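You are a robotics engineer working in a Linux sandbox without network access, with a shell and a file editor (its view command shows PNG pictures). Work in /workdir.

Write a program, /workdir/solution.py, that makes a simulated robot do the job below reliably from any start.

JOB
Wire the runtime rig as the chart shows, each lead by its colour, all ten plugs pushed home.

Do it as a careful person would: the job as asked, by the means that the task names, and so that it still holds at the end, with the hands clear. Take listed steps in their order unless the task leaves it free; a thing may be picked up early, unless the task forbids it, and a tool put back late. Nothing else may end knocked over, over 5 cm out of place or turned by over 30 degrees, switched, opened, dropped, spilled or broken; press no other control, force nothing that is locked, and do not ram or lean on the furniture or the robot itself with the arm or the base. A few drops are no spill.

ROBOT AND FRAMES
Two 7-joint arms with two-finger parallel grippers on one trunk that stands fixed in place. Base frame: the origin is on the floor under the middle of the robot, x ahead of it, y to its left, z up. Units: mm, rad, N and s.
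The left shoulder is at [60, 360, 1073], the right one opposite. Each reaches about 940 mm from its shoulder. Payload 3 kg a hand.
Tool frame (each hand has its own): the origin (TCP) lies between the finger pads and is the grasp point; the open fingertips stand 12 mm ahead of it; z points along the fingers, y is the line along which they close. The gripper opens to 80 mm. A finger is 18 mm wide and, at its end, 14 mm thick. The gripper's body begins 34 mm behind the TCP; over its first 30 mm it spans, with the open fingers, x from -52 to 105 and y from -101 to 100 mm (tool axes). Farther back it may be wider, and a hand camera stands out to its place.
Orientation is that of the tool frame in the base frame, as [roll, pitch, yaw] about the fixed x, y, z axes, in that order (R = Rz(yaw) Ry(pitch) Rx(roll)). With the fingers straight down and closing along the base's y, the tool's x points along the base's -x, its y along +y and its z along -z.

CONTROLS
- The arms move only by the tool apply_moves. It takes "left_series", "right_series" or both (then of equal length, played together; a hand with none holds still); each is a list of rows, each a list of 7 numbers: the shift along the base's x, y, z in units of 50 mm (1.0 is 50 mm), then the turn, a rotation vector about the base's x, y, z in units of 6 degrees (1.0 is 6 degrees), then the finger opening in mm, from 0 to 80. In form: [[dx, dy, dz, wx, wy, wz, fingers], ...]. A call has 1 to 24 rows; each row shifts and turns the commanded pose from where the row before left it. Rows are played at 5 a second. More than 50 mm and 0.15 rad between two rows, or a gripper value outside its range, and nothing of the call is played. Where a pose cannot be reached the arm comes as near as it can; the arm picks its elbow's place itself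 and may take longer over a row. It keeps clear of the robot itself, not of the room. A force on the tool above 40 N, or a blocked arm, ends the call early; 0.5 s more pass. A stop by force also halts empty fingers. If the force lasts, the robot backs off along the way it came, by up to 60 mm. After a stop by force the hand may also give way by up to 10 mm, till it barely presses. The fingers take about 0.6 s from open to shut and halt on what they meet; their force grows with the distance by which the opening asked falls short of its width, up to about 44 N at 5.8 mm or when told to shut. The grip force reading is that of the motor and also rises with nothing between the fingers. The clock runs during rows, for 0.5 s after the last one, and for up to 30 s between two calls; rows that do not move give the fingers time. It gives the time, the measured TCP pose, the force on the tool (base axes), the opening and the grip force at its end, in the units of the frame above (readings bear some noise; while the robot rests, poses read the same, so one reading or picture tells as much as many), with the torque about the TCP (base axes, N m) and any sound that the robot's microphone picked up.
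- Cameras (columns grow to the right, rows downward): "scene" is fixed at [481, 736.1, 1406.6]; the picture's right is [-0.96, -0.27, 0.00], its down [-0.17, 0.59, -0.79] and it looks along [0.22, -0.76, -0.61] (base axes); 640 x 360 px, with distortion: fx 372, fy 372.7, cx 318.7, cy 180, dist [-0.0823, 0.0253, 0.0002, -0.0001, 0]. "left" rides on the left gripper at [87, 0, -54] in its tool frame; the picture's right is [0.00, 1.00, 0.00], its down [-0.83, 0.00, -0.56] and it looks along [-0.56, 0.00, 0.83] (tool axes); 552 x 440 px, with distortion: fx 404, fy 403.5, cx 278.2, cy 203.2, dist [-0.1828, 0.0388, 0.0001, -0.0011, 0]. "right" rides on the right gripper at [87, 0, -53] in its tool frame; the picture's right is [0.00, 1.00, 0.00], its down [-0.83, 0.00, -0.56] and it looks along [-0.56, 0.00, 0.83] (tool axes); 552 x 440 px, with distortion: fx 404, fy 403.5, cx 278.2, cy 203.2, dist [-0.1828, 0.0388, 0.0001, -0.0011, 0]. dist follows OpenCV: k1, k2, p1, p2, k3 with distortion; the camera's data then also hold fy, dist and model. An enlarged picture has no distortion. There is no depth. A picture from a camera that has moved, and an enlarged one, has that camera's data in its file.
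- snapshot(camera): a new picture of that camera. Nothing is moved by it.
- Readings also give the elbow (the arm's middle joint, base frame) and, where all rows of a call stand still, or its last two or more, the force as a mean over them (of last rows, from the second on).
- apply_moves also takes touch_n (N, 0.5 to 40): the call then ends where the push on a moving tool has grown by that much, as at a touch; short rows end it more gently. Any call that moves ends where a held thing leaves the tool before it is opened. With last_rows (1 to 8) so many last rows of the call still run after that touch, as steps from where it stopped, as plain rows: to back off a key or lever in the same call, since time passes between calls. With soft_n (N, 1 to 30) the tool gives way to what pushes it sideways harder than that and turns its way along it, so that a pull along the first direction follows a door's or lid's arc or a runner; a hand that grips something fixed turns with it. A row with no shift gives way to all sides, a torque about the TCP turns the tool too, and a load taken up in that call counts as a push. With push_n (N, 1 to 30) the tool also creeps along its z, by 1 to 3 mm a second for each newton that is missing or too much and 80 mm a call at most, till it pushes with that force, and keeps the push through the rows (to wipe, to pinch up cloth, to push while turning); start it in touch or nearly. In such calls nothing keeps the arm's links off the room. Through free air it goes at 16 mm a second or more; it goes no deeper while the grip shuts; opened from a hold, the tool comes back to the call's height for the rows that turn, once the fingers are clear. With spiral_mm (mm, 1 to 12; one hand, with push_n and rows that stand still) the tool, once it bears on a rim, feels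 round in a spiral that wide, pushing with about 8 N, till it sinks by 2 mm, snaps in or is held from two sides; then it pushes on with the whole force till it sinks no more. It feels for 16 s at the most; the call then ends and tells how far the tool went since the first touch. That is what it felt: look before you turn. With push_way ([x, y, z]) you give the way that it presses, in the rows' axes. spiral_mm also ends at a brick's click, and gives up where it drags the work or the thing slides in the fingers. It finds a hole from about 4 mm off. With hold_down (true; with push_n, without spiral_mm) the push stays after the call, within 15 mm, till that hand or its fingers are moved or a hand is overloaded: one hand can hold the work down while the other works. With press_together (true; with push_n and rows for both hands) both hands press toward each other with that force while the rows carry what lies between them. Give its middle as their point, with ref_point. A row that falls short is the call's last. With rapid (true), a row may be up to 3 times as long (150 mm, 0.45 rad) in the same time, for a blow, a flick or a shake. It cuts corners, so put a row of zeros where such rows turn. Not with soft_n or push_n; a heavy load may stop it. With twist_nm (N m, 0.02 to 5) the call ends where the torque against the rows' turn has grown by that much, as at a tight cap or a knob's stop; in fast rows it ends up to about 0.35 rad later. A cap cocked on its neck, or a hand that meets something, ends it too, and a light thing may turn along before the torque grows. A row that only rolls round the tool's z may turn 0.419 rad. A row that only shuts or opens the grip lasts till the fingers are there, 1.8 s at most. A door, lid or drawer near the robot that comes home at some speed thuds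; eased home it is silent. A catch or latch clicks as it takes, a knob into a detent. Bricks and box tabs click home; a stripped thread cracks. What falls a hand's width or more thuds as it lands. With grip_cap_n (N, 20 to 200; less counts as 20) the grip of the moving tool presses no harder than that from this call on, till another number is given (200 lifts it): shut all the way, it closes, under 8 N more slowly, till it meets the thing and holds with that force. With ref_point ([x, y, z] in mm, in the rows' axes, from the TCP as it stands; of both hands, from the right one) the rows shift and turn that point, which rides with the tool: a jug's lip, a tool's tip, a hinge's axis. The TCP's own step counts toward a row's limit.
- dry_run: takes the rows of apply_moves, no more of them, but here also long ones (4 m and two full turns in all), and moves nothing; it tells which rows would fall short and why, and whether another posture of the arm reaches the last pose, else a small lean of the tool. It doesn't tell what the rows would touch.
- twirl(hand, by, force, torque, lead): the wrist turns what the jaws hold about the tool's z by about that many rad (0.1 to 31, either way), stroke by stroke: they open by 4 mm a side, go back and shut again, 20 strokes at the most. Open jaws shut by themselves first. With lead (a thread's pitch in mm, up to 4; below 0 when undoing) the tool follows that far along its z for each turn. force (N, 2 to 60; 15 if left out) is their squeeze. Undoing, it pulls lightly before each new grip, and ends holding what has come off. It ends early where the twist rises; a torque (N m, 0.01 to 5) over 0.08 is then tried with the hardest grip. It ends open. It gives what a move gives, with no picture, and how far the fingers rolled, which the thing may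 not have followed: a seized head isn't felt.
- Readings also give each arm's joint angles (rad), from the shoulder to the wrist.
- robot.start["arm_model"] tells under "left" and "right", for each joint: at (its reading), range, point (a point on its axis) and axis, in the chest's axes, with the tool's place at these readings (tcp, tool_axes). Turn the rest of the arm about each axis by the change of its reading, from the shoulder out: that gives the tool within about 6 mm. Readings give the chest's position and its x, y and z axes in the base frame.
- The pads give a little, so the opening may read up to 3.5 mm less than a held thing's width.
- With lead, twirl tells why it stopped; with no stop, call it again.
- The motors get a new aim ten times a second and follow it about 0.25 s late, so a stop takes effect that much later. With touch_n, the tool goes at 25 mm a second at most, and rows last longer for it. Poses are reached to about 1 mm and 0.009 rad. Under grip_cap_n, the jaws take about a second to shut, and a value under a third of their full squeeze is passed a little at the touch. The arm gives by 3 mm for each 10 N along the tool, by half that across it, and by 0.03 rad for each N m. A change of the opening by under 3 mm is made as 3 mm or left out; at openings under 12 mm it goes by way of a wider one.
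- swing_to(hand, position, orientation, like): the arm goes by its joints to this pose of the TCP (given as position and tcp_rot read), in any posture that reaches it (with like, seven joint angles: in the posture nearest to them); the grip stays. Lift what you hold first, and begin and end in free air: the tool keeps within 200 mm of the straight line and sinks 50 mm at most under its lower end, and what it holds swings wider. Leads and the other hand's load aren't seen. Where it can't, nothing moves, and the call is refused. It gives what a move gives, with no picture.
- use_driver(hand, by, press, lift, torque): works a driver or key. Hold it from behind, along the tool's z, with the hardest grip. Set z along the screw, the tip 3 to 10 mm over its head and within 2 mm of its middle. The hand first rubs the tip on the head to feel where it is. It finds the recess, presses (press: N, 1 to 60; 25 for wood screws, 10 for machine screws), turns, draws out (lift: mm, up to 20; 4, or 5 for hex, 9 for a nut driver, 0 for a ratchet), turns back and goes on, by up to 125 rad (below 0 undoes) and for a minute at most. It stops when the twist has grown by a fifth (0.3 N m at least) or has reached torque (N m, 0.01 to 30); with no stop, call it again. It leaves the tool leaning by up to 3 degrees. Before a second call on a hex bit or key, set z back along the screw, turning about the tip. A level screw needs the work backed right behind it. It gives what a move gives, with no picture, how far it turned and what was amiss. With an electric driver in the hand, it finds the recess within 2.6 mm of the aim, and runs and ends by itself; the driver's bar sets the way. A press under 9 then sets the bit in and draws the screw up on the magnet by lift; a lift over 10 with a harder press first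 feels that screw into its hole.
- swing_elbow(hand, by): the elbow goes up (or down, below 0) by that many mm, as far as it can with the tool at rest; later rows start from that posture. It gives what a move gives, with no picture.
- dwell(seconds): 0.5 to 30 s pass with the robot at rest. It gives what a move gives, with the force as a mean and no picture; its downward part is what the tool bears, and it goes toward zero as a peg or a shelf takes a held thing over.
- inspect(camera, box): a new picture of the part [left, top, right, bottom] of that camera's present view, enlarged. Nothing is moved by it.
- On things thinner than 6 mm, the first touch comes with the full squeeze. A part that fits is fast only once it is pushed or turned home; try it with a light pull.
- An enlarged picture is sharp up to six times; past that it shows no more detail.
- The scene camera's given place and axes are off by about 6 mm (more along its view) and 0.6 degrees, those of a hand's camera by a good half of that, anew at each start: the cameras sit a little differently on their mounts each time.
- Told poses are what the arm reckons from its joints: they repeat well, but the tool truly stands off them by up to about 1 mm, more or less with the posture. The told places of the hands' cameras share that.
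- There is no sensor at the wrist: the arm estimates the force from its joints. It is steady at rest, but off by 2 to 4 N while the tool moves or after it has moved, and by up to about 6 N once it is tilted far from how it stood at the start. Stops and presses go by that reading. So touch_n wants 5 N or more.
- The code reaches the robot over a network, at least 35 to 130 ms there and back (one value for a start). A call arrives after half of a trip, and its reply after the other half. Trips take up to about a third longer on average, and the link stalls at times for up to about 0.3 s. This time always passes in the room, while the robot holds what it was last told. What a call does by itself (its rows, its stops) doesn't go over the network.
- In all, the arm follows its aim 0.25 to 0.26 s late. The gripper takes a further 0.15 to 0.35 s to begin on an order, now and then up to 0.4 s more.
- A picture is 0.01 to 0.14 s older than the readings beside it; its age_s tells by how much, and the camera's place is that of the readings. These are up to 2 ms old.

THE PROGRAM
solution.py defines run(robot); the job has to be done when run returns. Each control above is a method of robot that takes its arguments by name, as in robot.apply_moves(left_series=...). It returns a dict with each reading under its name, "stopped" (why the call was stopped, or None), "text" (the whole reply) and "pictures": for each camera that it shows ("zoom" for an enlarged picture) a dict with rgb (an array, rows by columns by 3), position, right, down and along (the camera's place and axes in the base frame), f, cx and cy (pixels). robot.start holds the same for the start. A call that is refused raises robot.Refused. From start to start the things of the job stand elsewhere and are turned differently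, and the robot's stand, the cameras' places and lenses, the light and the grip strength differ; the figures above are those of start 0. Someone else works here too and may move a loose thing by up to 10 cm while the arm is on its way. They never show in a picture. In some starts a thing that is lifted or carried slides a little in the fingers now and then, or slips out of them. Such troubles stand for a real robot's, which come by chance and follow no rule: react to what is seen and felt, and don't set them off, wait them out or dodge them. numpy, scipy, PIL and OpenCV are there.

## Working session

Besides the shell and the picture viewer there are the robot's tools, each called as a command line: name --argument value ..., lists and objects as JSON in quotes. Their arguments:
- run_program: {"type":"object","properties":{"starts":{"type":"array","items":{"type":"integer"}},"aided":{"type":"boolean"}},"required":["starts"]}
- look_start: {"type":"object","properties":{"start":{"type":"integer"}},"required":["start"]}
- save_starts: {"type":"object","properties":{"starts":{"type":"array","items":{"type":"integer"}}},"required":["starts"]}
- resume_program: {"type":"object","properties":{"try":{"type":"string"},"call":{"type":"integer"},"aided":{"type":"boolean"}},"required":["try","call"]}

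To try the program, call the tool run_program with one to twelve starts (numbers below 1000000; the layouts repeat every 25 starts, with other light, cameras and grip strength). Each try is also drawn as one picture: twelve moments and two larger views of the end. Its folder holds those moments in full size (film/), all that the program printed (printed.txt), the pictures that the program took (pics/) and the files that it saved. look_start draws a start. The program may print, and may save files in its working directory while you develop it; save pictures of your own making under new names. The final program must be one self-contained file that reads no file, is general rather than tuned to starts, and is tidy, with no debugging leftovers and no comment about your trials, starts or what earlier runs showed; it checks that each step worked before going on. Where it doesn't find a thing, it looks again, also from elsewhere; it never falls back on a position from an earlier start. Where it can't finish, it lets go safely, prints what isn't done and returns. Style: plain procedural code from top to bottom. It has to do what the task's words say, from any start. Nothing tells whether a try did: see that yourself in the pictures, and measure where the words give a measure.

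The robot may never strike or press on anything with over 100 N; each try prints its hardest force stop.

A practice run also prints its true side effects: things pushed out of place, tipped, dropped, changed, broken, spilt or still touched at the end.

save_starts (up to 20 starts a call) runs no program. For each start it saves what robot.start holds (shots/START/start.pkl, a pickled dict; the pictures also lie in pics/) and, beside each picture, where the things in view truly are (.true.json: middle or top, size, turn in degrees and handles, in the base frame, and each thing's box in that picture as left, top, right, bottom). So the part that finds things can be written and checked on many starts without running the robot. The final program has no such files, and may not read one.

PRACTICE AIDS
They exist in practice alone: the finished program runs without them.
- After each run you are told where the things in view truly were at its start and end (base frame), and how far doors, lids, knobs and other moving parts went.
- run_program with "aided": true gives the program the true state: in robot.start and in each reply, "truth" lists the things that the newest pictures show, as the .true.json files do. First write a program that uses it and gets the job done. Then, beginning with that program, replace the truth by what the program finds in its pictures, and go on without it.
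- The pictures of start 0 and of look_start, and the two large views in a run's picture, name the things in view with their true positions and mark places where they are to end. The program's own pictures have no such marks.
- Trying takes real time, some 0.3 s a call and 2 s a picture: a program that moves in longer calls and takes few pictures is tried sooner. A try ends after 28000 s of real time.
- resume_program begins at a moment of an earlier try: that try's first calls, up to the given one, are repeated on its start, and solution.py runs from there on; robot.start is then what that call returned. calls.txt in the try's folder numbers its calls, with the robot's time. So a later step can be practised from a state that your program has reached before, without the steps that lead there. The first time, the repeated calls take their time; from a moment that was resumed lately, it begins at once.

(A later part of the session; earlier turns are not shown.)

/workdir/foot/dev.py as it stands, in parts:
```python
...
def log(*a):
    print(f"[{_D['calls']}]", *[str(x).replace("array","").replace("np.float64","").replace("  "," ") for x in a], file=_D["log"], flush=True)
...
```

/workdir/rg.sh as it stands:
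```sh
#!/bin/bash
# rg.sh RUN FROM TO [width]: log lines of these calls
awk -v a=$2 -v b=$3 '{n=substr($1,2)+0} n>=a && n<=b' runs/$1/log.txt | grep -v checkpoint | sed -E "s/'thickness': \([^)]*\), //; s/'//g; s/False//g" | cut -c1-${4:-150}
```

```bash
cd /workdir && cat src/f_grip.py
```

```text
# ---------------------------------------------------------------- taking a plug
# A grip has a hand, the plug's pose, the fingers' tilt, how far behind the plug's shoulder the TCP lies
# (back), the hand's turn against the plug (skew), the opening on the way down and a cost.
# A grip on the cable reckons with the pose that the plug would have if the cable ran straight.

def grip_height(tilt):
    """The TCP's height at which the fingertips just clear the bench."""
    return TABLE_Z + 1.2 + 12 * np.cos(tilt) + 9 * np.sin(tilt)


def half_turn(grip):
    """Pi for a grip with the hand the other way round, so that the pin points at its back; else 0."""
    return np.pi * (abs(grip["skew"]) > 2)


def grasp_pose(pose, grip):
    middle = np.r_[pose[:2], grip_height(grip["tilt"]) + grip.get("rise", 0)]
    return middle + heading(pose[2]) * (BODY / 2 - grip["back"]), grip_axes(pose[2] + grip["skew"], grip["tilt"])


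def expected_shoulder(colour, grip):
    """Where the held plug's shoulder should lie from the TCP: ahead, to the left, up."""
    return np.array([grip["back"], 0, TABLE_Z + PLUGS[colour][0] + 0.2 - grip.get("height", grip_height(grip["tilt"]))])


def home_pose(point, yaw, grip, shoulder):
    """The tool's pose that puts the held plug's shoulder on a socket."""
    frame = turn(UP, yaw) @ turn([1, 0, 0], grip["roll"])
    return point - frame @ shoulder, grip_axes(yaw, grip["tilt"], grip["roll"])


def hand_gap(cell, pos, rot, opening, rises=(0,)):
    points = pos + hand_points(opening) @ rot.T
    return clearance(cell, np.vstack([points + UP * rise for rise in rises]))


def covered_area(plug, points, colours=WIRING):
    """How many of these points, a square millimetre each, show leads of these colours.

    The plug itself does not count, nor its shadow as black, nor the shine on its pin as white.
    """
    bench = plug["bench"]
    along, across, _ = np.moveaxis((points - np.r_[plug["pose"][:2], 0]) @ turn(UP, plug["pose"][2]), -1, 0)
    _, pin_radius, pin = PLUGS[plug["colour"]]
    in_pin = np.minimum(pin_radius - abs(across), pin / 2 - abs(along - (BODY + pin) / 2))
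    inside = np.maximum(plug_outline(plug["colour"], along, across), in_pin)
    own = dict(black=inside > -3, white=in_pin > -2)
    own[plug["colour"]] = inside + 0.35 * np.maximum(-along - BODY / 2 - 6, 0) > (-3 if plug["colour"] in own else -1.5)
    area = np.zeros(along.shape)
    for colour in colours:
        area += map_values(bench, bench["crisp " + colour], points) * np.logical_not(own.get(colour))
    return area


def clutter(plug, grip):
    """The area of other things where the fingertips come down and, counting more, between them."""
    reach, half = 5 if grip["tilt"] > 0.2 else 10, grip["opening"] / 2
    along, across = np.arange(-reach, reach + 1.0), np.arange(-half - 15, half + 15.5)
    place = np.r_[grasp_pose(plug["pose"], grip)[0][:2], plug["pose"][2] + grip["skew"]]
    area = covered_area(plug, plug_grid(place, along + 2 * (grip["tilt"] > 0.2), across))
    return float(area.sum(axis=1) @ np.where(abs(across) < half, 1.6, 1.0))


def overhang(cell, plug, grip, across):
    """The area of plugged leads under the fingers' whole length, for each of these places across them.

    Lines thinner than a cable do not count: they are the edges of shadows.
    """
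    place = np.r_[grasp_pose(plug["pose"], grip)[0][:2], plug["pose"][2] + grip["skew"]]
    along = np.arange(-10 - 25 * np.tan(grip["tilt"]), 10)
    area = covered_area(plug, plug_grid(place, along, across), set(cell["plugged"].values()))
    return cv2.morphologyEx(area, cv2.MORPH_OPEN, disc(3)).sum(axis=1)


def overhung(cell, plug, grip):
    """Whether a plugged lead may hang where the open fingers would catch it."""
    return overhang(cell, plug, grip, np.arange(-grip["opening"] / 2 - 8, grip["opening"] / 2 + 8)).sum() > 20


def repeat_cost(cell, grip):
    """A cost for each time that a grip at this place, or one of this kind nearby, has been tried before."""
    place, count = grasp_pose(grip["pose"], grip)[0][:2], 0
    for miss in cell["misses"]:
        if (miss["back"] > BODY + BOOT) == (grip["back"] > BODY + BOOT) and ("rise" in miss) == ("rise" in grip):
            gap = np.linalg.norm(miss["place"] - place)
            alike = miss["tilt"] == grip["tilt"] and half_turn(miss) == half_turn(grip)
            count += int(gap < 12) + int(gap < 45 and alike)
    return 4.5 * count


def leans_back(cell, yaw, tilt):
    """Whether a hand turned and tilted like this has its wrist on the robot's side of the instruments."""
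    return tilt == 0 or abs(wrap(yaw - rig_yaw(cell))) < 1.6


def grasp_options(cell, plug, tilt, back, skews):
    """The ways to take a plug with this tilt and at this place along it, with their costs."""
    options = []
    for skew in np.radians(skews):
        if not leans_back(cell, plug["pose"][2] + skew, tilt):
            continue
        slant = abs(np.arctan(np.tan(skew)))
        width = 2 * PLUGS[plug["colour"]][0]
        least = (width + 18 * np.sin(slant)) / np.cos(slant) + 6.5
        for more in (0, 6, 15):
            grip = dict(pose=plug["pose"], tilt=tilt, back=back, skew=skew, opening=least + more,
                        thickness=(width - 3 if back < BODY else 0.5, width + 0.5))
            pos, rot = grasp_pose(plug["pose"], grip)
            gap = hand_gap(cell, pos, rot, grip["opening"], (0, 20))
            if gap > 4:
                cost = 8 * slant + 0.05 * abs(more - 6) + 0.4 * max(0, 12 - gap) + 0.08 * clutter(plug, grip)
                cost += CATCH_COST * overhung(cell, plug, grip) + repeat_cost(cell, grip)
                options.append(dict(grip, cost=cost))
    return options


def with_hands(options, hands, y):
    """The options for each of these hands, the cheapest first; the far hand costs more."""
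    far = {"left": max(0, -y) / 40, "right": max(0, y) / 40}
    return sorted((dict(option, hand=hand, cost=option["cost"] + far[hand]) for option in options for hand in hands),
                  key=lambda option: option["cost"])


def can_grasp(cell, hand, pos, rot, *onward):
    """Whether the arm can come down to a pose from above, and go on from there by these shifts."""
    return reachable(cell, hand, rot, pos + UP * HOVER, pos, *[pos + shift for shift in onward])


def best_roll(cell, colour, socket, tilt, back):
    """The hand's roll about the plug that keeps it off its neighbours at a socket: (cost, roll)."""
    point, yaw = socket_place(cell, socket), cell["boxes"][socket[0]][2]
    fits = []
    for roll in np.radians((0, 7, -7, 14, -14)):
        grip = dict(tilt=tilt, back=back, roll=roll)
        gap = hand_gap(cell, *home_pose(point, yaw, grip, expected_shoulder(colour, grip)), 20)
        fits.append((6 * abs(roll) + max(0, 5 - gap) + 99 * (gap < 1.5), roll))
    return min(fits)


def plan_grip(cell, plug, socket, hands=HANDS):
    """The best grip that both takes the plug from the bench and fits at the socket, or None."""
    point, yaw = socket_place(cell, socket), cell["boxes"][socket[0]][2]
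    options = []
    for tilt, back in [(t, b) for t in np.radians((44, 38, 32)) for b in (23, 26, 20)]:
        cost, roll = best_roll(cell, plug["colour"], socket, tilt, back)
        cost += 8 * (TILT - tilt) + 0.15 * abs(back - 23)
        if cost < 50:
            options += [dict(grip, roll=roll, cost=grip["cost"] + cost)
                        for grip in grasp_options(cell, plug, tilt, back, (0, 10, -10, 20, -20, 32, -32))]
    refused = set()
    for grip in with_hands(options, hands, (point[1] + plug["pose"][1]) / 2):
        hand, key = grip["hand"], (grip["hand"], grip["tilt"], grip["skew"])
        if key not in refused and key[:2] not in refused:
            home, rot = home_pose(point, yaw, grip, expected_shoulder(plug["colour"], grip))
            before = home - heading(yaw) * (PLUGS[plug["colour"]][2] + STAND_OFF)
            if not reachable(cell, hand, rot, np.r_[before[:2], CARRY_Z], before, home):
                refused.add(key[:2])
            elif can_grasp(cell, hand, *grasp_pose(plug["pose"], grip)):
                return grip
            refused.add(key)
    return None


def in_lane(cell, pose, sockets):
    """Whether a plug lies where the plug and the cable in one of these sockets hang over it."""
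    for socket in sockets:
        grasp = np.r_[pose[:2], SOCKET_Z] - heading(pose[2]) * 8
        depth, aside, _ = (socket_place(cell, socket) - grasp) @ turn(UP, cell["boxes"][socket[0]][2])
        if depth < LANE[0] and abs(aside) < LANE[1]:
            return True
    return False


def depth_of(cell, place):
    """How far a place lies in front of the nearest instrument."""
    pose = min(cell["boxes"].values(), key=lambda box: abs(box[1] - place[1]))
    return (pose[:2] - place[:2]) @ heading(pose[2])[:2]


def crossed(cell, plug, pose):
    """Whether another lead that is plugged in runs over a plug at this pose, or close by it."""
    others = set(cell["plugged"].values()) - {plug["colour"]}
    return covered_area(plug, plug_grid(pose, np.arange(-40.0, 8), np.arange(-19.0, 20)), others).sum() > 20


def rest_cost(cell, plug, pose):
    """How ill a place suits a plug that is to be taken from there again."""
    foreign = [socket for colour, pair in WIRING.items() for socket in pair
               if colour != plug["colour"] or socket in cell["plugged"]]
    grid = plug_grid(pose, np.arange(-25.0, 30), np.arange(-28.0, 29))
    area = covered_area(plug, grid).sum() + 0.2 * map_values(plug["bench"], plug["bench"]["doubt"], grid).sum()
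    lanes = sum(in_lane(cell, pose + (0, off, 0), foreign) for off in (-6, 0, 6))
    return 0.01 * area + 8 * crossed(cell, plug, pose) + 2 * lanes


def anchors(cell, colour):
    """Where a lead's cable leaves those of its plugs that are in their sockets, the left one first."""
    return [socket_place(cell, socket) - heading(cell["boxes"][socket[0]][2]) * (BODY + BOOT)
            for socket in WIRING[colour] if socket in cell["plugged"]]


def cable_allows(cell, colour, pos, spare=0.0):
    """Whether a lead reaches from its plugged end, if any, to pos with some length to spare."""
    return all(np.linalg.norm(pos - anchor) + spare < CABLE_REACH for anchor in anchors(cell, colour))


def free_spots(cell, plug, socket):
    """Places on the way to its socket to lay a plug down, the freest first: (cost, x, y)."""
    yaw, point = rig_yaw(cell), socket_place(cell, socket)
    spots = []
    for depth, aside in [(d, a) for d in (70, 90, 115, 135) for a in range(-200, 201, 8)]:
        place = point + turn(UP, yaw) @ (-depth, aside, 0)
        way = np.linalg.norm(place[:2] - plug["pose"][:2])
        if way > 12 and cable_allows(cell, plug["colour"], place, 20) \
                and cell["boxes"]["logger"][1] - 110 < place[1] < cell["boxes"]["supply"][1] + 95:
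            cost = rest_cost(cell, plug, np.r_[place[:2], yaw]) + 0.008 * abs(aside) + 0.025 * way + (depth > LANE[0])
            spots.append((cost, *place[:2]))
    return sorted(spots)


def plan_shift(cell, plug, spots, hands=HANDS):
    """A grip that only takes a plug to a free spot and turns it toward the instruments, or None."""
    skews = [skew + flip for skew in (0, 20, -20, 40, -40) for flip in (0, 180)]
    under = crossed(cell, plug, plug["pose"])
    options = [dict(grip, cost=grip["cost"] + 0.08 * abs(back - 15) + 0.5 * half_turn(grip) + 6 * under)
               for back in (15, 4, 26, 36) for tilt in np.radians((44, 22, 0))
               for grip in grasp_options(cell, plug, tilt, back, skews)]
    aims = sorted((cost + 5 * abs(off), x, y, rig_yaw(cell) + off) for cost, x, y in spots
                  for off in np.radians((0, 30, -30, 60, -60, 90, -90)))[:400]
    best, tested = None, set()
    for grip in with_hands(options, hands, plug["pose"][1]):
        hand, key = grip["hand"], (grip["hand"], grip["tilt"], grip["skew"])
        if key in tested or not aims or (best is not None and grip["cost"] + aims[0][0] > best["cost"]):
            continue
        tested.add(key)
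        if not can_grasp(cell, hand, *grasp_pose(plug["pose"], grip)):
            continue
        for cost, *aim in [aim for aim in aims if leans_back(cell, aim[3] + half_turn(grip), grip["tilt"])][:20]:
            if best is not None and grip["cost"] + cost >= best["cost"]:
                break
            pos, rot = grasp_pose(np.array(aim), dict(grip, skew=half_turn(grip)))
            if hand_gap(cell, pos, rot, OPENING, (0, 20)) > 6 and can_grasp(cell, hand, pos, rot):
                best = dict(grip, cost=grip["cost"] + cost, aim=(pos, rot), spots=spots)
    return best


def tug_options(cell, plug):
    """Grips on the cable behind a plug, each with a pull that draws the plug along the cable's course."""
    course, options = plug["course"], []
    others = set(cell["plugged"].values()) - {plug["colour"]}
    for count in range(4, len(course) + 1, 3):
        place, back = course[count - 1], BODY + BOOT + 5 * count
        straight = dict(plug, pose=place + heading(place[2]) * (back - BODY / 2))
        grips = [grip for tilt in np.radians((44, 22, 0))
                 for grip in grasp_options(cell, straight, tilt, back, (0, 20, -20, 40, -40, 180, 160, 200))]
        grips = sorted(grips, key=lambda grip: grip["cost"] + 3 * grip["tilt"])[:12]
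        for yaw, length in [(place[2] + bend, length) for bend in (0, 0.5, -0.5) for length in (40, 60, 80, 105)]:
            path = course[:count] + [np.r_[place[:2], yaw] - heading(yaw) * step for step in range(5, length, 5)]
            end, pull = path[(length - 30) // 5], -heading(yaw) * length
            depth, askew = depth_of(cell, end), abs(wrap(end[2] - rig_yaw(cell)))
            track = plug_grid(np.r_[place[:2], yaw], np.arange(-length - 15.0, 0), np.arange(-16.0, 17))
            cost = 2 + 0.02 * (back + length) + 0.15 * max(0, 80 - depth, depth - 200) + 4 * max(0, askew - 0.5) \
                + rest_cost(cell, plug, end) + 0.02 * covered_area(plug, track, others).sum()
            if cable_allows(cell, plug["colour"], np.r_[place[:2], TABLE_Z] + pull, 5 * count):
                options += [dict(grip, pull=pull, cost=grip["cost"] + 3 * grip["tilt"] + cost) for grip in grips]
    return options


def rake_options(cell, plug):
    """Places behind a plug that lies crosswise near an instrument, from which shut fingers can rake it out."""
    places = ((36, 0, 12), (26, 0, 15), (15, 0, 15), (50, 0, 10), (26, 6, 7), (15, 6, 7), (22, 8, 2))
    options = []
    for yaw, tilt in [(rig_yaw(cell) + turned, tilt) for turned in (0, 0.3, -0.3) for tilt in np.radians((44, 33, 22))]:
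        crosswise = abs(np.sin(plug["pose"][2] - yaw))
        if crosswise < 0.6 or depth_of(cell, plug["pose"]) > 110:
            continue
        for back, rise, ahead in places:
            place = plug["pose"] + heading(plug["pose"][2]) * (BODY / 2 - back)
            pose = np.r_[(place + heading(yaw) * (ahead + 14 * np.sqrt(1 - crosswise ** 2)) / crosswise)[:2], yaw]
            grip = dict(pose=pose, tilt=tilt, back=BODY / 2, skew=0.0, rise=rise, opening=0.0, thickness=(-1, 1))
            pos, rot = grasp_pose(pose, grip)
            if hand_gap(cell, pos, rot, 0, (0, 20, 40)) > 2.5:
                area = covered_area(plug, plug_grid(pose, np.arange(-8.0, 13), np.arange(-16.0, 17))).sum()
                cost = 7 + 0.08 * (area + abs(back - 30)) + 0.3 * rise + 3 * (abs(yaw - rig_yaw(cell)) + TILT - tilt)
                cost += CATCH_COST * overhung(cell, plug, grip) + repeat_cost(cell, grip)
                options += [dict(grip, pull=-heading(yaw) * length, cost=cost + 0.1 * (65 - length))
                            for length in (65, 50, 35)]
    return options


def strains_loop(loops, grip):
    """Whether a pull from inside a plugged lead's loop would draw that taut, and drag the instruments by it."""
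    pos, rot = grasp_pose(grip["pose"], grip)
    for left, right in loops:
        start, end = [np.linalg.norm(place - rot[:, 2] * 15 - [left, right], axis=1).sum()
                      for place in (pos, pos + grip["pull"])]
        if right[1] - 15 < pos[1] < left[1] + 15 and start < LOOP_SPAN < end:
            return True
    return False


def plan_drag(cell, plug):
    """A grip that tugs or rakes a plug along the bench to a better place, or None."""
    loops = [anchors(cell, colour) for colour in WIRING if not open_sockets(cell, colour)]
    options = [dict(grip, cost=grip["cost"] + CATCH_COST * strains_loop(loops, grip))
               for grip in tug_options(cell, plug) + rake_options(cell, plug)]
    refused = set()
    for grip in with_hands(options, HANDS, plug["pose"][1]):
        key = (grip["hand"], grip["tilt"], round(grip["pose"][2] + grip["skew"], 1))
        pos, rot = grasp_pose(grip["pose"], grip)
        if key not in refused and hand_gap(cell, pos + grip["pull"], rot, 20, (0, 20)) > 4:
            if can_grasp(cell, grip["hand"], pos, rot, grip["pull"], grip["pull"] + UP * HOVER):
                return grip
            refused.add(key)
    return None


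def holds(cell, grip):
    """Whether the fingers stand as far apart as the part of the plug that they were to take is thick."""
    least, most = grip["thickness"]
    return least < cell["now"][grip["hand"] + "_gripper_width"] < most


def let_go(cell, hand):
    """Open the fingers and draw them back and up."""
    opening = float(np.clip(cell["now"][hand + "_gripper_width"] + 9, 20, 80))
    set_fingers(cell, hand, opening)
    pos, rot = cell["aim"][hand]
    if pos[2] < CARRY_Z - 12:
        glide(cell, hand, pos + UP * 35 - rot[:, 2] * 25, rot, opening)


def look_closely(cell, plug, grip):
    """Bring the hand over a plug and find the plug again from there; None if it is not there.

    A faint match will do where the plug was just seen, as one that touches its mate matches no better.
    """
    hand, colour = grip["hand"], plug["colour"]
    pos, rot = grasp_pose(plug["pose"], dict(grip, back=4 if half_turn(grip) else max(grip["back"], 23)))
    if not make_room(cell, hand):
        return None
    wide = [opening for opening in (76, 56, 40) if hand_gap(cell, pos + UP * HOVER, rot, opening) > 6]
    set_fingers(cell, hand, max(wide + [grip["opening"]]))
    if not travel(cell, hand, pos + UP * HOVER, rot):
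        return None
    view = look(cell, hand)
    bench = bench_map(cell, view)
    found = find_plugs(bench, colour) + [fit_plug(bench, colour, plug_layers(bench, colour), plug["pose"])]
    keep("close", view=view, colour=plug["colour"], cell=cell)  #D
    log("close", show(found), "true", true_plugs(plug["colour"]))  #D
    for other in found:
        offset, reach = other["pose"] - plug["pose"], 10 if other["likeness"] > PLUG_LIKENESS else 6
        if other["likeness"] > FAINT_LIKENESS and np.linalg.norm(offset[:2]) < reach and abs(wrap(offset[2])) < 0.3:
            return other
    return None


def side_step(cell, plug, grip):
    """The shift from a plug at which shut fingers come down clear of cables, or None."""
    pos, rot = grasp_pose(plug["pose"], grip)
    left, across = heading(plug["pose"][2] + grip["skew"] + np.pi / 2), np.arange(-75.0, 76)
    areas = overhang(cell, plug, grip, across)
    steps = [(areas[abs(across - 1.15 * step) < 19].sum() + 0.3 * abs(step), step) for step in range(-44, 45, 4)
             if hand_gap(cell, pos + left * step + UP * 13, rot, 0, (0, 20, 40)) > 3]
    log("SWEEP", sorted(steps)[:3])  #D
    return left * min(steps)[1] if steps else None


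def close_on(cell, plug, grip):
    """Lower the fingers round a plug, sweeping off any cable above it, and shut them; tells whether they got down."""
    hand, opening = grip["hand"], grip["opening"]
    pos, rot = grasp_pose(plug["pose"], grip)
    here, axes = tool_pose(cell, hand)
    if np.linalg.norm(pos + UP * HOVER - here) > 25 or Rotation.from_matrix(rot @ axes.T).magnitude() > 0.1 \
            or not can_follow(cell, hand, joints(cell, hand), rot, here, pos + UP * HOVER, pos):
        set_fingers(cell, hand, opening)
        if not make_room(cell, hand) or not travel(cell, hand, pos + UP * HOVER, rot):
            return False
    aside = side_step(cell, plug, grip) if overhung(cell, plug, grip) else None
    if aside is None:
        glide(cell, hand, pos + UP * (HOVER - 5), rot, opening, rest=3)
        near = glide(cell, hand, pos + UP * 16, rot, opening, stride=12)
    else:
        glide(cell, hand, pos + aside + UP * (HOVER - 5), rot, 2, rest=4)
        near = glide(cell, hand, pos + aside + UP * 13, rot, 2, stride=5, touch_n=14) \
            and glide(cell, hand, pos + UP * 13, rot, 2, stride=5, touch_n=14)
        set_fingers(cell, hand, opening)
        keep("swept", view=look(cell, hand))  #D
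        near = near and not overhung(cell, dict(plug, bench=bench_map(cell, look(cell, hand))), grip)
    if not near:
        log("not near", tool_pose(cell, hand)[0] - pos, cell["now"][hand + "_force"], cell["now"]["stopped"])  #D
        return False
    glide(cell, hand, pos, rot, opening, stride=5, touch_n=14)
    log("down", tool_pose(cell, hand)[0] - pos, cell["now"][hand + "_force"], bool(cell["now"]["stopped"]))  #D
    if tool_pose(cell, hand)[0][2] > pos[2] + 4.5:
        return False
    glide(cell, hand, pos, rot, opening)
    set_fingers(cell, hand, 0)
    grip["height"] = tool_pose(cell, hand)[0][2]
    log("shut", cell["now"][hand + "_gripper_width"], cell["now"][hand + "_force"], round(grip["height"] - pos[2], 1))  #D
    return True


def lift(cell, hand, height):
    pos, rot = cell["aim"][hand]
    return glide(cell, hand, np.r_[pos[:2], height], rot, 0, stride=15)


def held_axes(rot, grip):
    """A held plug's axes: along its pin, to its left and up."""
    return rot @ grip_axes(0, grip["tilt"]).T @ turn(UP, half_turn(grip))


def snagged(view, colour, grip):
    """Whether another lead's cable lies across the held plug's body, or across a pin that points ahead."""
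    pos, rot = view["tool"]
    frame, step = held_axes(rot, grip), 0.5
    shoulder = pos + frame @ (expected_shoulder(colour, grip) + UP * 2)
    along, across = np.arange(4 - BODY, PLUGS[colour][2], step), np.arange(-4.5, 4.6, step)
    patch, seen = sample(view, plane_grid(shoulder, frame[:, 0], frame[:, 1], along, across))
    beyond = np.cos(half_turn(grip)) * np.arange(22.0, 43) - grip["back"]
    around = sample(view, plane_grid(shoulder, frame[:, 0], frame[:, 1], beyond, np.arange(-22.0, 23)))[0]
    tint = np.log((patch + 2) / (np.median(around, axis=(0, 1)) + 2))
    hue = cv2.GaussianBlur(tint - tint.mean(-1, keepdims=True), (0, 0), 1.0)
    gaps = {name: np.linalg.norm(hue - np.subtract(TINTS[name], np.mean(TINTS[name])).round(1), axis=-1)
            for name in WIRING}
    foreign = seen & (along < -4) & (np.min(list(gaps.values()), axis=0) < gaps[colour] - 0.2)
    area = step ** 2 * cleaned(foreign, 4)[abs(across) < 2.6].sum()
    shares, spans = tint_shares(tint), []
    for other in set(WIRING) - {colour}:
        mask = cleaned(seen & (along > -6) & (shares[other] > 0.5), 3)
        spans += list(cv2.connectedComponentsWithStats(mask)[2][1:, cv2.CC_STAT_HEIGHT])
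    log("foreign", area, spans)  #D
    return area > 8 or (not half_turn(grip) and step * max(spans, default=0) > 7.9)


def covered_length(plug, grip):
    """How far a gripped plug has to be drawn back to come out from under the cables that cross it."""
    place = np.r_[grasp_pose(plug["pose"], grip)[0][:2], plug["pose"][2] + grip["skew"] - half_turn(grip)]
    along = np.arange(8.0, grip["back"] + PLUGS[plug["colour"]][2] + 6)
    areas = covered_area(plug, plug_grid(place, along, np.arange(-9.0, 10))).sum(axis=0)
    return float(np.sum(np.cumsum(areas) > 10))


def draw_back(cell, grip, length):
    """Slide the held plug backward along the bench."""
    hand = grip["hand"]
    pos, rot = cell["aim"][hand]
    goal = pos - held_axes(rot, grip)[:, 0] * (length + 6) + UP
    if length > 0 and hand_gap(cell, goal, rot, 20) > 3 and can_follow(cell, hand, joints(cell, hand), rot, pos, goal):
        log("DRAW", length)  #D
        glide(cell, hand, goal, rot, 0, stride=5, touch_n=10)


def take(cell, plug, grip, height):
    """Grip a plug and raise it; where that fails or snags a cable, leave it lying."""
    hand = grip["hand"]
    if not close_on(cell, plug, grip) or not holds(cell, grip):
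        let_go(cell, hand)
        return False
    draw_back(cell, grip, covered_length(plug, grip))
    lifted = lift(cell, hand, height) and holds(cell, grip)
    keep("lifted", view=look(cell, hand), colour=plug["colour"], grip=grip)  #D
    if lifted and not snagged(look(cell, hand), plug["colour"], grip):
        return True
    lay_down(cell, grip, 20 * lifted)
    return False


def held_points(grip):
    """Points along a held plug, in the tool frame."""
    return np.array([(grip["back"] + ahead, 0, -14) for ahead in range(-18, 15, 8)]) @ held_axes(np.eye(3), grip).T


def lay_down(cell, grip, retreat=0):
    """Lower the held plug to the bench, draw it back by retreat and let it go."""
    hand = grip["hand"]
    pos, rot = cell["aim"][hand]
    low = np.r_[pos[:2], grip_height(grip["tilt"]) + 1.5]
    if cell["now"][hand + "_gripper_width"] > 0.5:
        if pos[2] > low[2] + 20:
            glide(cell, hand, low + UP * 16, rot, 0, stride=12)
        glide(cell, hand, low, rot, 0, stride=5, touch_n=8)
        draw_back(cell, grip, retreat)
    let_go(cell, hand)
```

```bash
cd /workdir && python3 km2.py 3 0.9 036_start313 407:seek 416:dragged 428:seek 461:seek 493:seek 530:close 607:seek 812:dragged 818:seek; cat src/d_plug.py
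```

```text
# ---------------------------------------------------------------- loose plugs
# A plug's pose is (x, y, yaw): the middle of its body and the way its pin points.

def hidden(cell, view, points):
    """Which points the fingers, the instruments or the plugs in them hide from a hand's camera."""
    blocks = [(origin, axes, np.array(low) - 1.5, np.array(high) + 1.5) for origin, axes, low, high in solids(cell)]
    half = view["opening"] / 2
    for side in (-1, 1):
        blocks += [(*view["tool"], (-10, side * (half + inner), near), (10, side * (half + outer), far))
                   for inner, outer, near, far in ((-1, 16, -7, 13), (2, 25, -17, -7), (6, 34, -28, -17))]
    covered = np.zeros(points.shape[:-1], bool)
    for origin, axes, low, high in blocks:
        start, rays = (view["origin"] - origin) @ axes, (points - view["origin"]) @ axes + 1e-9
        crossings = (low - start) / rays, (high - start) / rays
        enter, leave = np.minimum(*crossings).max(axis=-1), np.maximum(*crossings).min(axis=-1)
        covered |= np.maximum(enter, 0) < np.minimum(leave, 1)
    return covered


def tint_shares(tint):
    """How much each pixel looks like each of the tints."""
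    weights = {}
    for name, typical in TINTS.items():
        off = tint - np.array(typical, np.float32)
        brighter = off.mean(-1)
        colourful = np.ptp(typical) > 0.5
        distance = ((off - brighter[..., None]) ** 2).sum(-1) + (0.3 if colourful else 1.5) * brighter ** 2
        weights[name] = np.exp(-np.minimum(distance / 0.04, 60))
    total = sum(weights.values())
    return {name: weight / total for name, weight in weights.items()}


def tint_layers(cell, view, grid):
    """How much the points of a grid on the bench look like each tint, and which of them the picture shows.

    The "crisp" layers count white and black only at sharp edges, which patches of light and shadow lack.
    """
    colours, seen = sample(view, grid)
    seen &= grid[..., 0] > max(pose[0] for pose in cell["boxes"].values()) - BENCH_DEPTH
    seen[seen] = ~hidden(cell, view, grid[seen])
    contrast = cv2.morphologyEx(np.log(colours.mean(-1) + 2), cv2.MORPH_GRADIENT, np.ones((3, 3)))
    crisp = cv2.dilate(contrast, np.ones((3, 3)))
    greyish = seen & (colours[..., 0] < 1.4 * colours[..., 2])
    usual = np.median(colours[greyish], axis=0) if greyish.any() else np.full(3, 128.0)
    colours[~seen] = usual
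    near, wide = [cv2.medianBlur(colours.astype(np.uint8), size) + 2.0 for size in (45, 91)]
    lit = near.mean(-1, keepdims=True) > 0.8 * wide.mean(-1, keepdims=True)
    tint = np.log((colours + 2) / np.where(lit, near, 0.8 * wide))
    unusual = np.log(wide / (usual + 2))
    beyond = grown((np.ptp(unusual, axis=-1) > 0.25) | (unusual.mean(-1) < -0.6), 9)
    layers = dict(tint_shares(tint), doubt=0.12 * beyond)
    layers["black"] *= np.clip(tint.mean(-1) / TINTS["black"][0], 0, 1)
    sharpness = dict(white=np.clip(crisp / 0.1 - 1.4, 0, 1), black=np.clip(crisp / 0.2 - 1.6, 0, 1))
    layers.update({"crisp " + colour: layers[colour] * sharpness.get(colour, 1) for colour in WIRING})
    return layers, seen


def bench_map(cell, *views):
    """The bench from above as layers of tints, a cell a millimetre; later views fill in what the first one misses."""
    reach = int(0.85 * (views[0]["origin"][2] - TABLE_Z))
    corner, steps = views[0]["origin"][:2].round() - reach, np.arange(2 * reach + 1)
    grid = plane_grid(np.r_[corner, TABLE_Z + 6], heading(0), heading(np.pi / 2), steps, steps)
    bench = dict(corner=corner, doubt=0.7)
    for view in reversed(views):
        layers, seen = tint_layers(cell, view, grid)
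        for name, layer in layers.items():
            bench[name] = np.where(seen, layer, bench.get(name, 0)).astype(np.float32)
    return bench


def map_values(bench, layer, points):
    cells = (points[..., :2] - bench["corner"]).astype(np.float32)
    return cv2.remap(layer, cells[..., 0], cells[..., 1], cv2.INTER_LINEAR)


def plug_outline(colour, along, across):
    """How far inside a plug's outline these places lie, reckoned from the middle of its body."""
    behind = -BODY / 2 - along
    body = np.minimum(BODY / 2 - abs(along), PLUGS[colour][0] - abs(across))
    tail = np.minimum(np.interp(behind, (0, BOOT), (3.7, 2.2)) - abs(across), BODY / 2 - along)
    return np.maximum(body, tail)


def plug_weights(colour, along, across):
    """Weights that sum a tint's layer to 1 over a plug, and to less over anything longer or thinner."""
    depth = plug_outline(colour, along, across)
    weights = np.clip(2 * depth, -1, 1) * (depth > -4) * (along > -BODY / 2 - BOOT - 8)
    weights *= np.where((abs(along) > BODY / 2) & (depth < 0) & (abs(across) > 2), 2.5, 1.0)
    weights *= np.where((abs(across) < 2) & (depth > 0), 0.5, 1.0)
    return (weights / weights[weights > 0].sum()).astype(np.float32)


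def plug_grid(pose, along, across):
    return plane_grid(np.r_[pose[:2], 0], heading(pose[2]), heading(pose[2] + np.pi / 2), along, across)


def distinct(plugs):
    """The plugs, the clearest first, without those that repeat a clearer one."""
    kept = []
    for plug in sorted(plugs, key=lambda found: -found["likeness"]):
        offsets = [(plug["pose"] - other["pose"]) @ turn(UP, other["pose"][2])[:, :2] for other in kept]
        if all(np.linalg.norm(offset / (25, 9)) > 1 for offset in offsets):
            kept.append(plug)
    return kept


def clearly_seen(plugs):
    return [plug for plug in plugs if plug["likeness"] > CLEAR_LIKENESS]


def cable_course(bench, colour, pose):
    """Poses along the cable behind a plug, 5 mm apart, each turned toward the plug."""
    place, yaw = pose[:2] - heading(pose[2])[:2] * (BODY / 2 + BOOT), pose[2]
    bends, course, covered = np.radians(np.arange(-36, 37, 3)), [], 0
    while len(course) < 28 and covered < 5:
        ways = np.stack([np.cos(yaw + bends), np.sin(yaw + bends)], axis=1)
        support = map_values(bench, bench["crisp " + colour], place - ways[:, None] * np.arange(2.0, 13)[:, None])
        support = np.convolve(support.mean(axis=1), np.ones(5) / 5, "same")
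        best = np.argmax(support - 0.1 * abs(bends))
        covered = covered + 1 if support[best] < 0.25 else 0
        place, yaw = place - 5 * ways[best], yaw + bends[best]
        course.append(np.r_[place, yaw])
    return course[:len(course) - covered]


def plug_layers(bench, colour):
    """What speaks for a plug of this colour where it shows inside the outline, and what against it where outside."""
    others = sum(bench[name] for name in WIRING if name not in (colour, "black"))
    cables = cv2.morphologyEx(others, cv2.MORPH_TOPHAT, disc(9))
    thick = cv2.morphologyEx(bench[colour], cv2.MORPH_OPEN, disc(7))
    return bench[colour] + 0.7 * cables, np.maximum(bench[colour] + thick, bench["doubt"]) / 2


def fit_plug(bench, colour, layers, guess):
    """The plug that fits the layers best near a guessed pose; a missing cable counts against it."""
    along, across = np.arange(-36, 20, 0.5), np.arange(-10, 10.1, 0.5)
    weights, scale = plug_weights(colour, *np.meshgrid(along, across)), np.array([1, 1, 0.05])

    def unlikeness(trial):
        points = plug_grid(trial * scale, along, across)
        return -(weights * np.where(weights > 0, *[map_values(bench, layer, points) for layer in layers])).sum()

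    fit = minimize(unlikeness, guess / scale, method="Nelder-Mead",
                   options=dict(initial_simplex=guess / scale + np.eye(4, 3), xatol=0.1, fatol=1e-3))
    pose = np.r_[fit.x[:2], wrap(fit.x[2] * scale[2])]
    course = cable_course(bench, colour, pose)
    score = -fit.fun - 0.05 * max(0, 4 - len(course))
    return dict(colour=colour, pose=pose, bench=bench, course=course, likeness=score)


def find_plugs(bench, colour, wanted=2):
    """The loose plugs of a colour, the clearest first; the search ends with the wanted number of clear ones."""
    layers = plug_layers(bench, colour)
    coarse = [cv2.blur(layer, (3, 3))[::2, ::2] for layer in layers]
    x, y = np.meshgrid(np.arange(-38.0, 39), np.arange(-38.0, 39))
    yaws, scores = np.radians(np.arange(0, 360, 12)), []
    for yaw in yaws:
        weights = plug_weights(colour, x * np.cos(yaw) + y * np.sin(yaw), y * np.cos(yaw) - x * np.sin(yaw))
        weights = 4 * cv2.blur(weights, (2, 2))[::2, ::2]
        scores.append(cv2.filter2D(coarse[0], -1, weights.clip(0)) + cv2.filter2D(coarse[1], -1, weights.clip(None, 0)))
    best, best_yaw = np.max(scores, axis=0), yaws[np.argmax(scores, axis=0)]
    plugs = []
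    for _ in range(8):
        row, column = np.unravel_index(np.argmax(best), best.shape)
        if best[row, column] < 0.65 * PLUG_LIKENESS or len(clearly_seen(plugs)) == wanted:
            break
        ridges = cv2.connectedComponents(grown(best > 0.8 * best[row, column], 7))[1]
        best[ridges == ridges[row, column]] = 0
        guess = np.r_[bench["corner"] + (2 * column, 2 * row), best_yaw[row, column]]
        reverse, plug = sorted((fit_plug(bench, colour, layers, guess + UP * flip) for flip in (0, np.pi)),
                               key=lambda found: found["likeness"])
        if plug["likeness"] > max(PLUG_LIKENESS, reverse["likeness"] + 0.08):
            longer = fit_plug(bench, colour, layers, plug["pose"] + heading(plug["pose"][2]) * 12)
            plugs = distinct(plugs + [max(plug, longer, key=lambda found: found["likeness"])])
    return plugs
```

View /workdir/tmp/a.png

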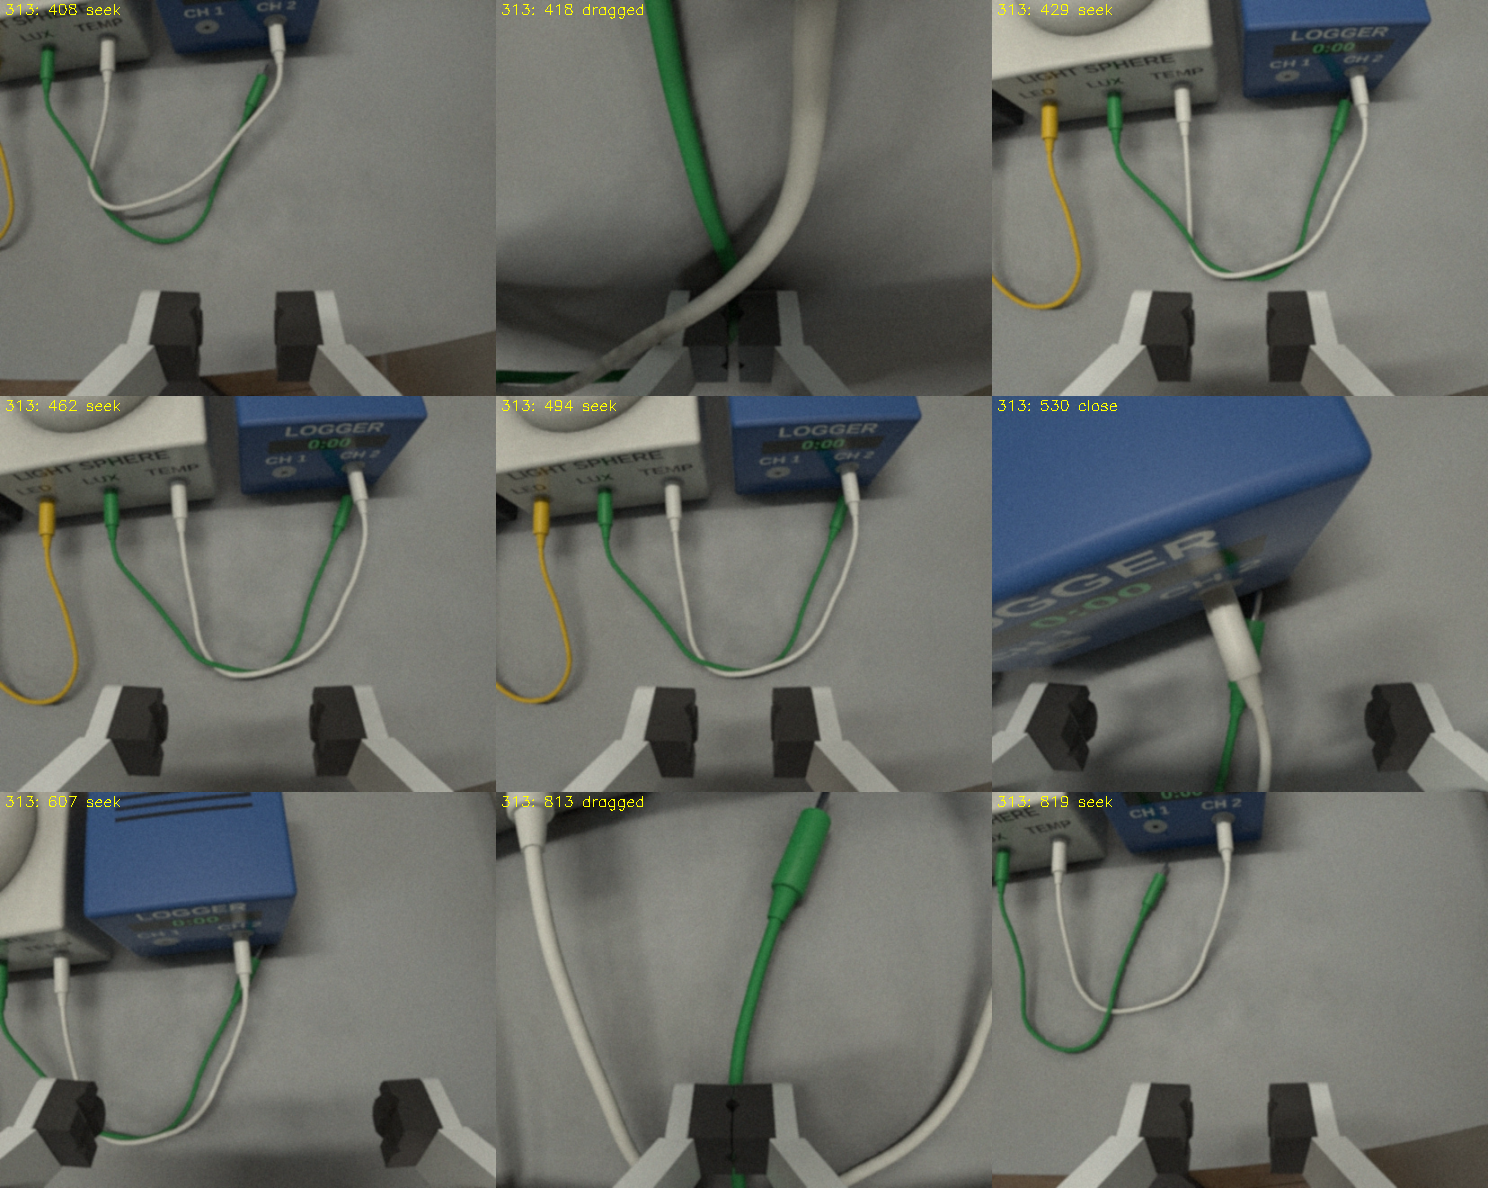

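```bash
cd /workdir && cat > t66.py <<'EOF'
import glob,re,collections
S=collections.defaultdict(list)
for f in sorted(glob.glob('runs/0[23][0-9]_start*/log.txt')):
    if int(f.split('/')[1][:3])<24: continue
    L=open(f).read().split('\n')
    for i,l in enumerate(L):
        if 'DRAG' in l and "'rise'" not in l:
            t=re.search(r"'tilt': ([\d.]+)",l).group(1); sk=re.search(r"'skew': ([-\d.]+)",l).group(1)
            for m in L[i+1:i+8]:
                if 'MISS' in m: break
                if ' shut ' in m:
                    w=float(m.split()[2]); S[t].append((w,float(m.split()[-1]),sk,f.split('/')[1],m.split()[0])); break
for t in S:
    print(t,len(S[t]),sorted(w[0] for w in S[t]))
    print('   zero:',[(w[1:]) for w in S[t] if w[0]<=0.5])
EOF
python3 t66.py; ./rg.sh 036_start301 440 600 200 | grep -v "foreign\|  push\|pad "
```

```text
0.38 37 [0.0, 0.0, 0.0, 0.0, 0.0, 1.2, 1.3, 1.4, 1.6, 1.7, 1.8, 1.8, 1.8, 1.9, 2.0, 2.0, 2.1, 2.1, 2.2, 2.2, 2.2, 2.2, 2.2, 2.3, 2.3, 2.3, 2.3, 2.4, 2.5, 2.5, 2.6, 2.6, 2.7, 2.7, 2.9, 2.9, 4.1]
   zero: [(0.0, '2.79', '024_start201', '[283]'), (0.4, '2.79', '036_start301', '[282]'), (2.4, '0.0', '036_start313', '[483]'), (2.4, '0.0', '036_start313', '[501]'), (2.1, '2.79', '036_start313', '[782]')]
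0.0 100 [1.8, 1.9, 2.1, 2.1, 2.2, 2.2, 2.2, 2.2, 2.2, 2.2, 2.2, 2.3, 2.3, 2.3, 2.3, 2.3, 2.3, 2.3, 2.3, 2.3, 2.4, 2.4, 2.4, 2.4, 2.4, 2.4, 2.5, 2.5, 2.5, 2.5, 2.5, 2.5, 2.5, 2.5, 2.5, 2.5, 2.5, 2.5, 2.5, 2.5, 2.5, 2.6, 2.6, 2.6, 2.6, 2.6, 2.6, 2.6, 2.6, 2.6, 2.6, 2.6, 2.6, 2.6, 2.7, 2.7, 2.7, 2.7, 2.7, 2.7, 2.7, 2.7, 2.7, 2.7, 2.7, 2.7, 2.7, 2.7, 2.7, 2.7, 2.7, 2.7, 2.7, 2.7, 2.8, 2.8, 2.8, 2.8, 2.8, 2.8, 2.8, 2.8, 2.8, 2.8, 2.9, 2.9, 2.9, 3.0, 3.0, 3.0, 3.0, 3.0, 3.0, 3.0, 3.0, 3.0, 3.0, 3.1, 3.1, 3.1]
   zero: []
0.77 16 [0.7, 1.7, 1.7, 1.7, 1.8, 1.8, 1.8, 1.8, 1.9, 1.9, 2.0, 2.0, 2.2, 2.4, 2.7, 3.0]
   zero: []
[447] seek green -417 [[607.4, -447.8, -19.4, 90.2], [630.0, -385.4, -20.0, 71.2]] true []
[447] plan green (sphere, LUX) 0.0 [[630.0, -385.4, -20.0, 71.2]] {tilt: 0.77, back: 23.0, skew: 0.0, opening: 23.5, cost: 45.05, roll: 0.0, hand: right}
[447] plan green (logger, CH 1) 9.0 [[607.4, -447.8, -19.4, 90.2]] {tilt: 0.77, back: 23.0, skew: 0.0, opening: 23.5, cost: 0.03, roll: 0.0, hand: right}
[450] close [[605.9, -447.6, -19.5, 92.5], [605.9, -447.6, -19.3, 92.5]] true []
[450] replan {tilt: 0.77, back: 23.0, skew: 0.0, opening: 23.5, cost: 0.05, roll: 0.0, hand: right}
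[453] down [ 0.5 -0.1 0.1] [2.1, 1.6, -1.2] 
[455] shut 9.6 [2.0, 1.7, -1.0] 0.2
[462] shoulder [ 22.6 -0.2 -10.6] true []
[462] socket (logger, CH 1) [ 740.8 -355.3 782. ] [ 740.9 -383.3  0.2] [] force [2.1, 0.8, -0.6]
[477] left [2.9, 0.3, -1.8]
[477] PLUGGED green (logger, CH 1) 628.1
[481] seek green -385 [[673.2, -391.7, -76.0, 82.9]] true []
[481] plan green (sphere, LUX) 0.0 [[673.2, -391.7, -76.0, 82.9]] None
[481] DRAG green [[673.2, -391.7, -76.0, 82.9]] {tilt: 0.58, back: 15.0, skew: 0.0, rise: 6.0, opening: 0.0, pull: [-65.0, -0.0], cost: 9.84, hand: right}
[483] SWEEP [((176.033737476636), 4), ((206.7884030540689), 0), ((287.56321048883643), -4)]
[490] down [ 0.4 -0.  0.7] [1.6, 1.3, 0.1] 
[492] shut 0.0 [1.6, 1.2, 0.1] 0.8
[493] dragged [-64.3 -0.  0.7] 
[496] MISS
[500] seek green -392 [[659.8, -399.2, -56.9, 68.2]] true []
[500] plan green (sphere, LUX) 0.0 [[659.8, -399.2, -56.9, 68.2]] {tilt: 0.77, back: 26.0, skew: 0.35, opening: 24.76, cost: 49.7, roll: 0.0, hand: right}
[500] DRAG green [[659.8, -399.2, -56.9, 68.2]] {tilt: 0.38, back: 77.0, skew: 0.7, opening: 41.96, cost: 17.1, pull: [-5.0, 60.0], hand: right}
[505] down [ 1.1 0.1 12. ] [1.0, -0.4, 3.1] True
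[507] MISS
[511] seek green -399 [[659.9, -399.7, -57.0, 68.5]] true []
[511] plan green (sphere, LUX) 0.0 [[659.9, -399.7, -57.0, 68.5]] {tilt: 0.77, back: 26.0, skew: 0.35, opening: 24.76, cost: 50.03, roll: 0.0, hand: right}
[511] DRAG green [[659.9, -399.7, -57.0, 68.5]] {tilt: 0.77, back: 62.0, skew: 0.35, opening: 24.76, cost: 20.94, pull: [-5.0, 40.0], hand: right}
[515] !! STOP apply_moves stopped in row 3 (right hand): the force on the tool passed its limit at 41 N (the readings are from after the stop); th
[515] not near [ 0.4 1.8 32.6] [0.6, 0.4, 4.0] stopped in row 3 (right hand): the force on the tool passed its limit at 41 N (the readings are from after the stop); the commanded pose is now the measu
[517] MISS
[521] seek green -400 [[652.8, -385.2, -65.7, 70.7]] true []
[521] plan green (sphere, LUX) 0.0 [[652.8, -385.2, -65.7, 70.7]] {tilt: 0.56, back: 26.0, skew: 0.17, opening: 20.84, cost: 7.51, roll: 0.0, hand: right}
[523] travel failed right [ 648.3 -375.2 811.1] [ 647.1 -371.5 814.6]
[523] replan None
[523] MISS
[527] seek green -385 [[658.2, -397.2, -66.1, 74.3]] true []
[527] plan green (sphere, LUX) 0.0 [[658.2, -397.2, -66.1, 74.3]] None
[527] DRAG green [[658.2, -397.2, -66.1, 74.3]] {tilt: 0.38, back: 137.0, skew: 0.0, opening: 23.5, cost: 25.01, pull: [-22.0, 34.0], hand: right}
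[532] down [ 0.1 -0.2 0.4] [1.2, 0.1, -0.1] 
[534] shut 2.1 [0.9, 0.5, 0.0] 0.2
[535] dragged [-21.5 33.1  5.9] 
[538] MISS
[542] seek green -397 [[648.3, -360.9, -71.7, 73.3]] true []
[542] plan green (sphere, LUX) 0.0 [[648.3, -360.9, -71.7, 73.3]] {tilt: 0.77, back: 20.0, skew: 0.56, opening: 30.72, cost: 50.4, roll: 0.0, hand: right}
[542] DRAG green [[648.3, -360.9, -71.7, 73.3]] {tilt: 0.77, back: 15.0, skew: 0.0, rise: 0.0, opening: 0.0, pull: [-63.0, 17.0], cost: 9.12, hand: right}
[544] SWEEP [((81.68417210338006), 40), ((192.71688681692618), 36), ((219.51827286239438), -44)]
[549] not near [-1.  2.9 14.2] [0.7, 5.2, 0.9] None
[551] MISS
[555] seek green -361 [[669.8, -376.9, -34.6, 69.4]] true []
[555] plan green (sphere, LUX) 0.0 [[669.8, -376.9, -34.6, 69.4]] {tilt: 0.77, back: 26.0, skew: 0.17, opening: 20.84, cost: 6.6, roll: 0.0, hand: right}
[558] close [[665.1, -373.5, -34.8, 43.6]] true []
[558] replan {tilt: 0.77, back: 26.0, skew: 0.17, opening: 20.84, cost: 55.92, roll: 0.0, hand: right}
[558] SWEEP [((15.190974513852343), 24), ((20.69470484575747), 28), ((22.342281668776813), 32)]
[565] down [-0.4 0.2 0.8] [0.9, 1.9, -0.2] 
[567] shut 9.9 [-1.5, -1.6, 1.5] 0.9
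[567] DRAW 33.0
[577] shoulder [ 28.1 -0.8 -11.3] true []
[577] socket (sphere, LUX) [ 734.5 -233.3 782. ] [ 734.5 -233.3  5.2] [] force [3.5, -1.4, -1.0]
[592] left [2.8, -0.3, -0.7]
[592] PLUGGED green (sphere, LUX) 824.6
[594] lettering logger [ 771.5 -398.4  11.3] 0.33 []
[594] lettering logger [ 696.3 -409.6  11.6] 0.78 []
[594] seated (logger, CH 2) 0.91 0.3 -0.1
[594] seated (logger, CH 1) 0.89 0.5 -1.6
[596] lettering sphere [ 737.5 -230.8  4.5] 0.86 []
[596] seated (sphere, LED) 0.79 0.8 0.0
[596] seated (sphere, TEMP) 0.92 -0.2 -0.1
[596] seated (sphere, LUX) 0.86 1.9 0.1
[598] lettering driver [742.1 -32.7  0.1] 0.82 []
[598] seated (driver, IN +) 0.85 0.8 -0.8
[598] seated (driver, IN -) 0.91 1.0 -0.4
[598] seated (driver, LED OUT) 0.75 -0.4 -0.4
```

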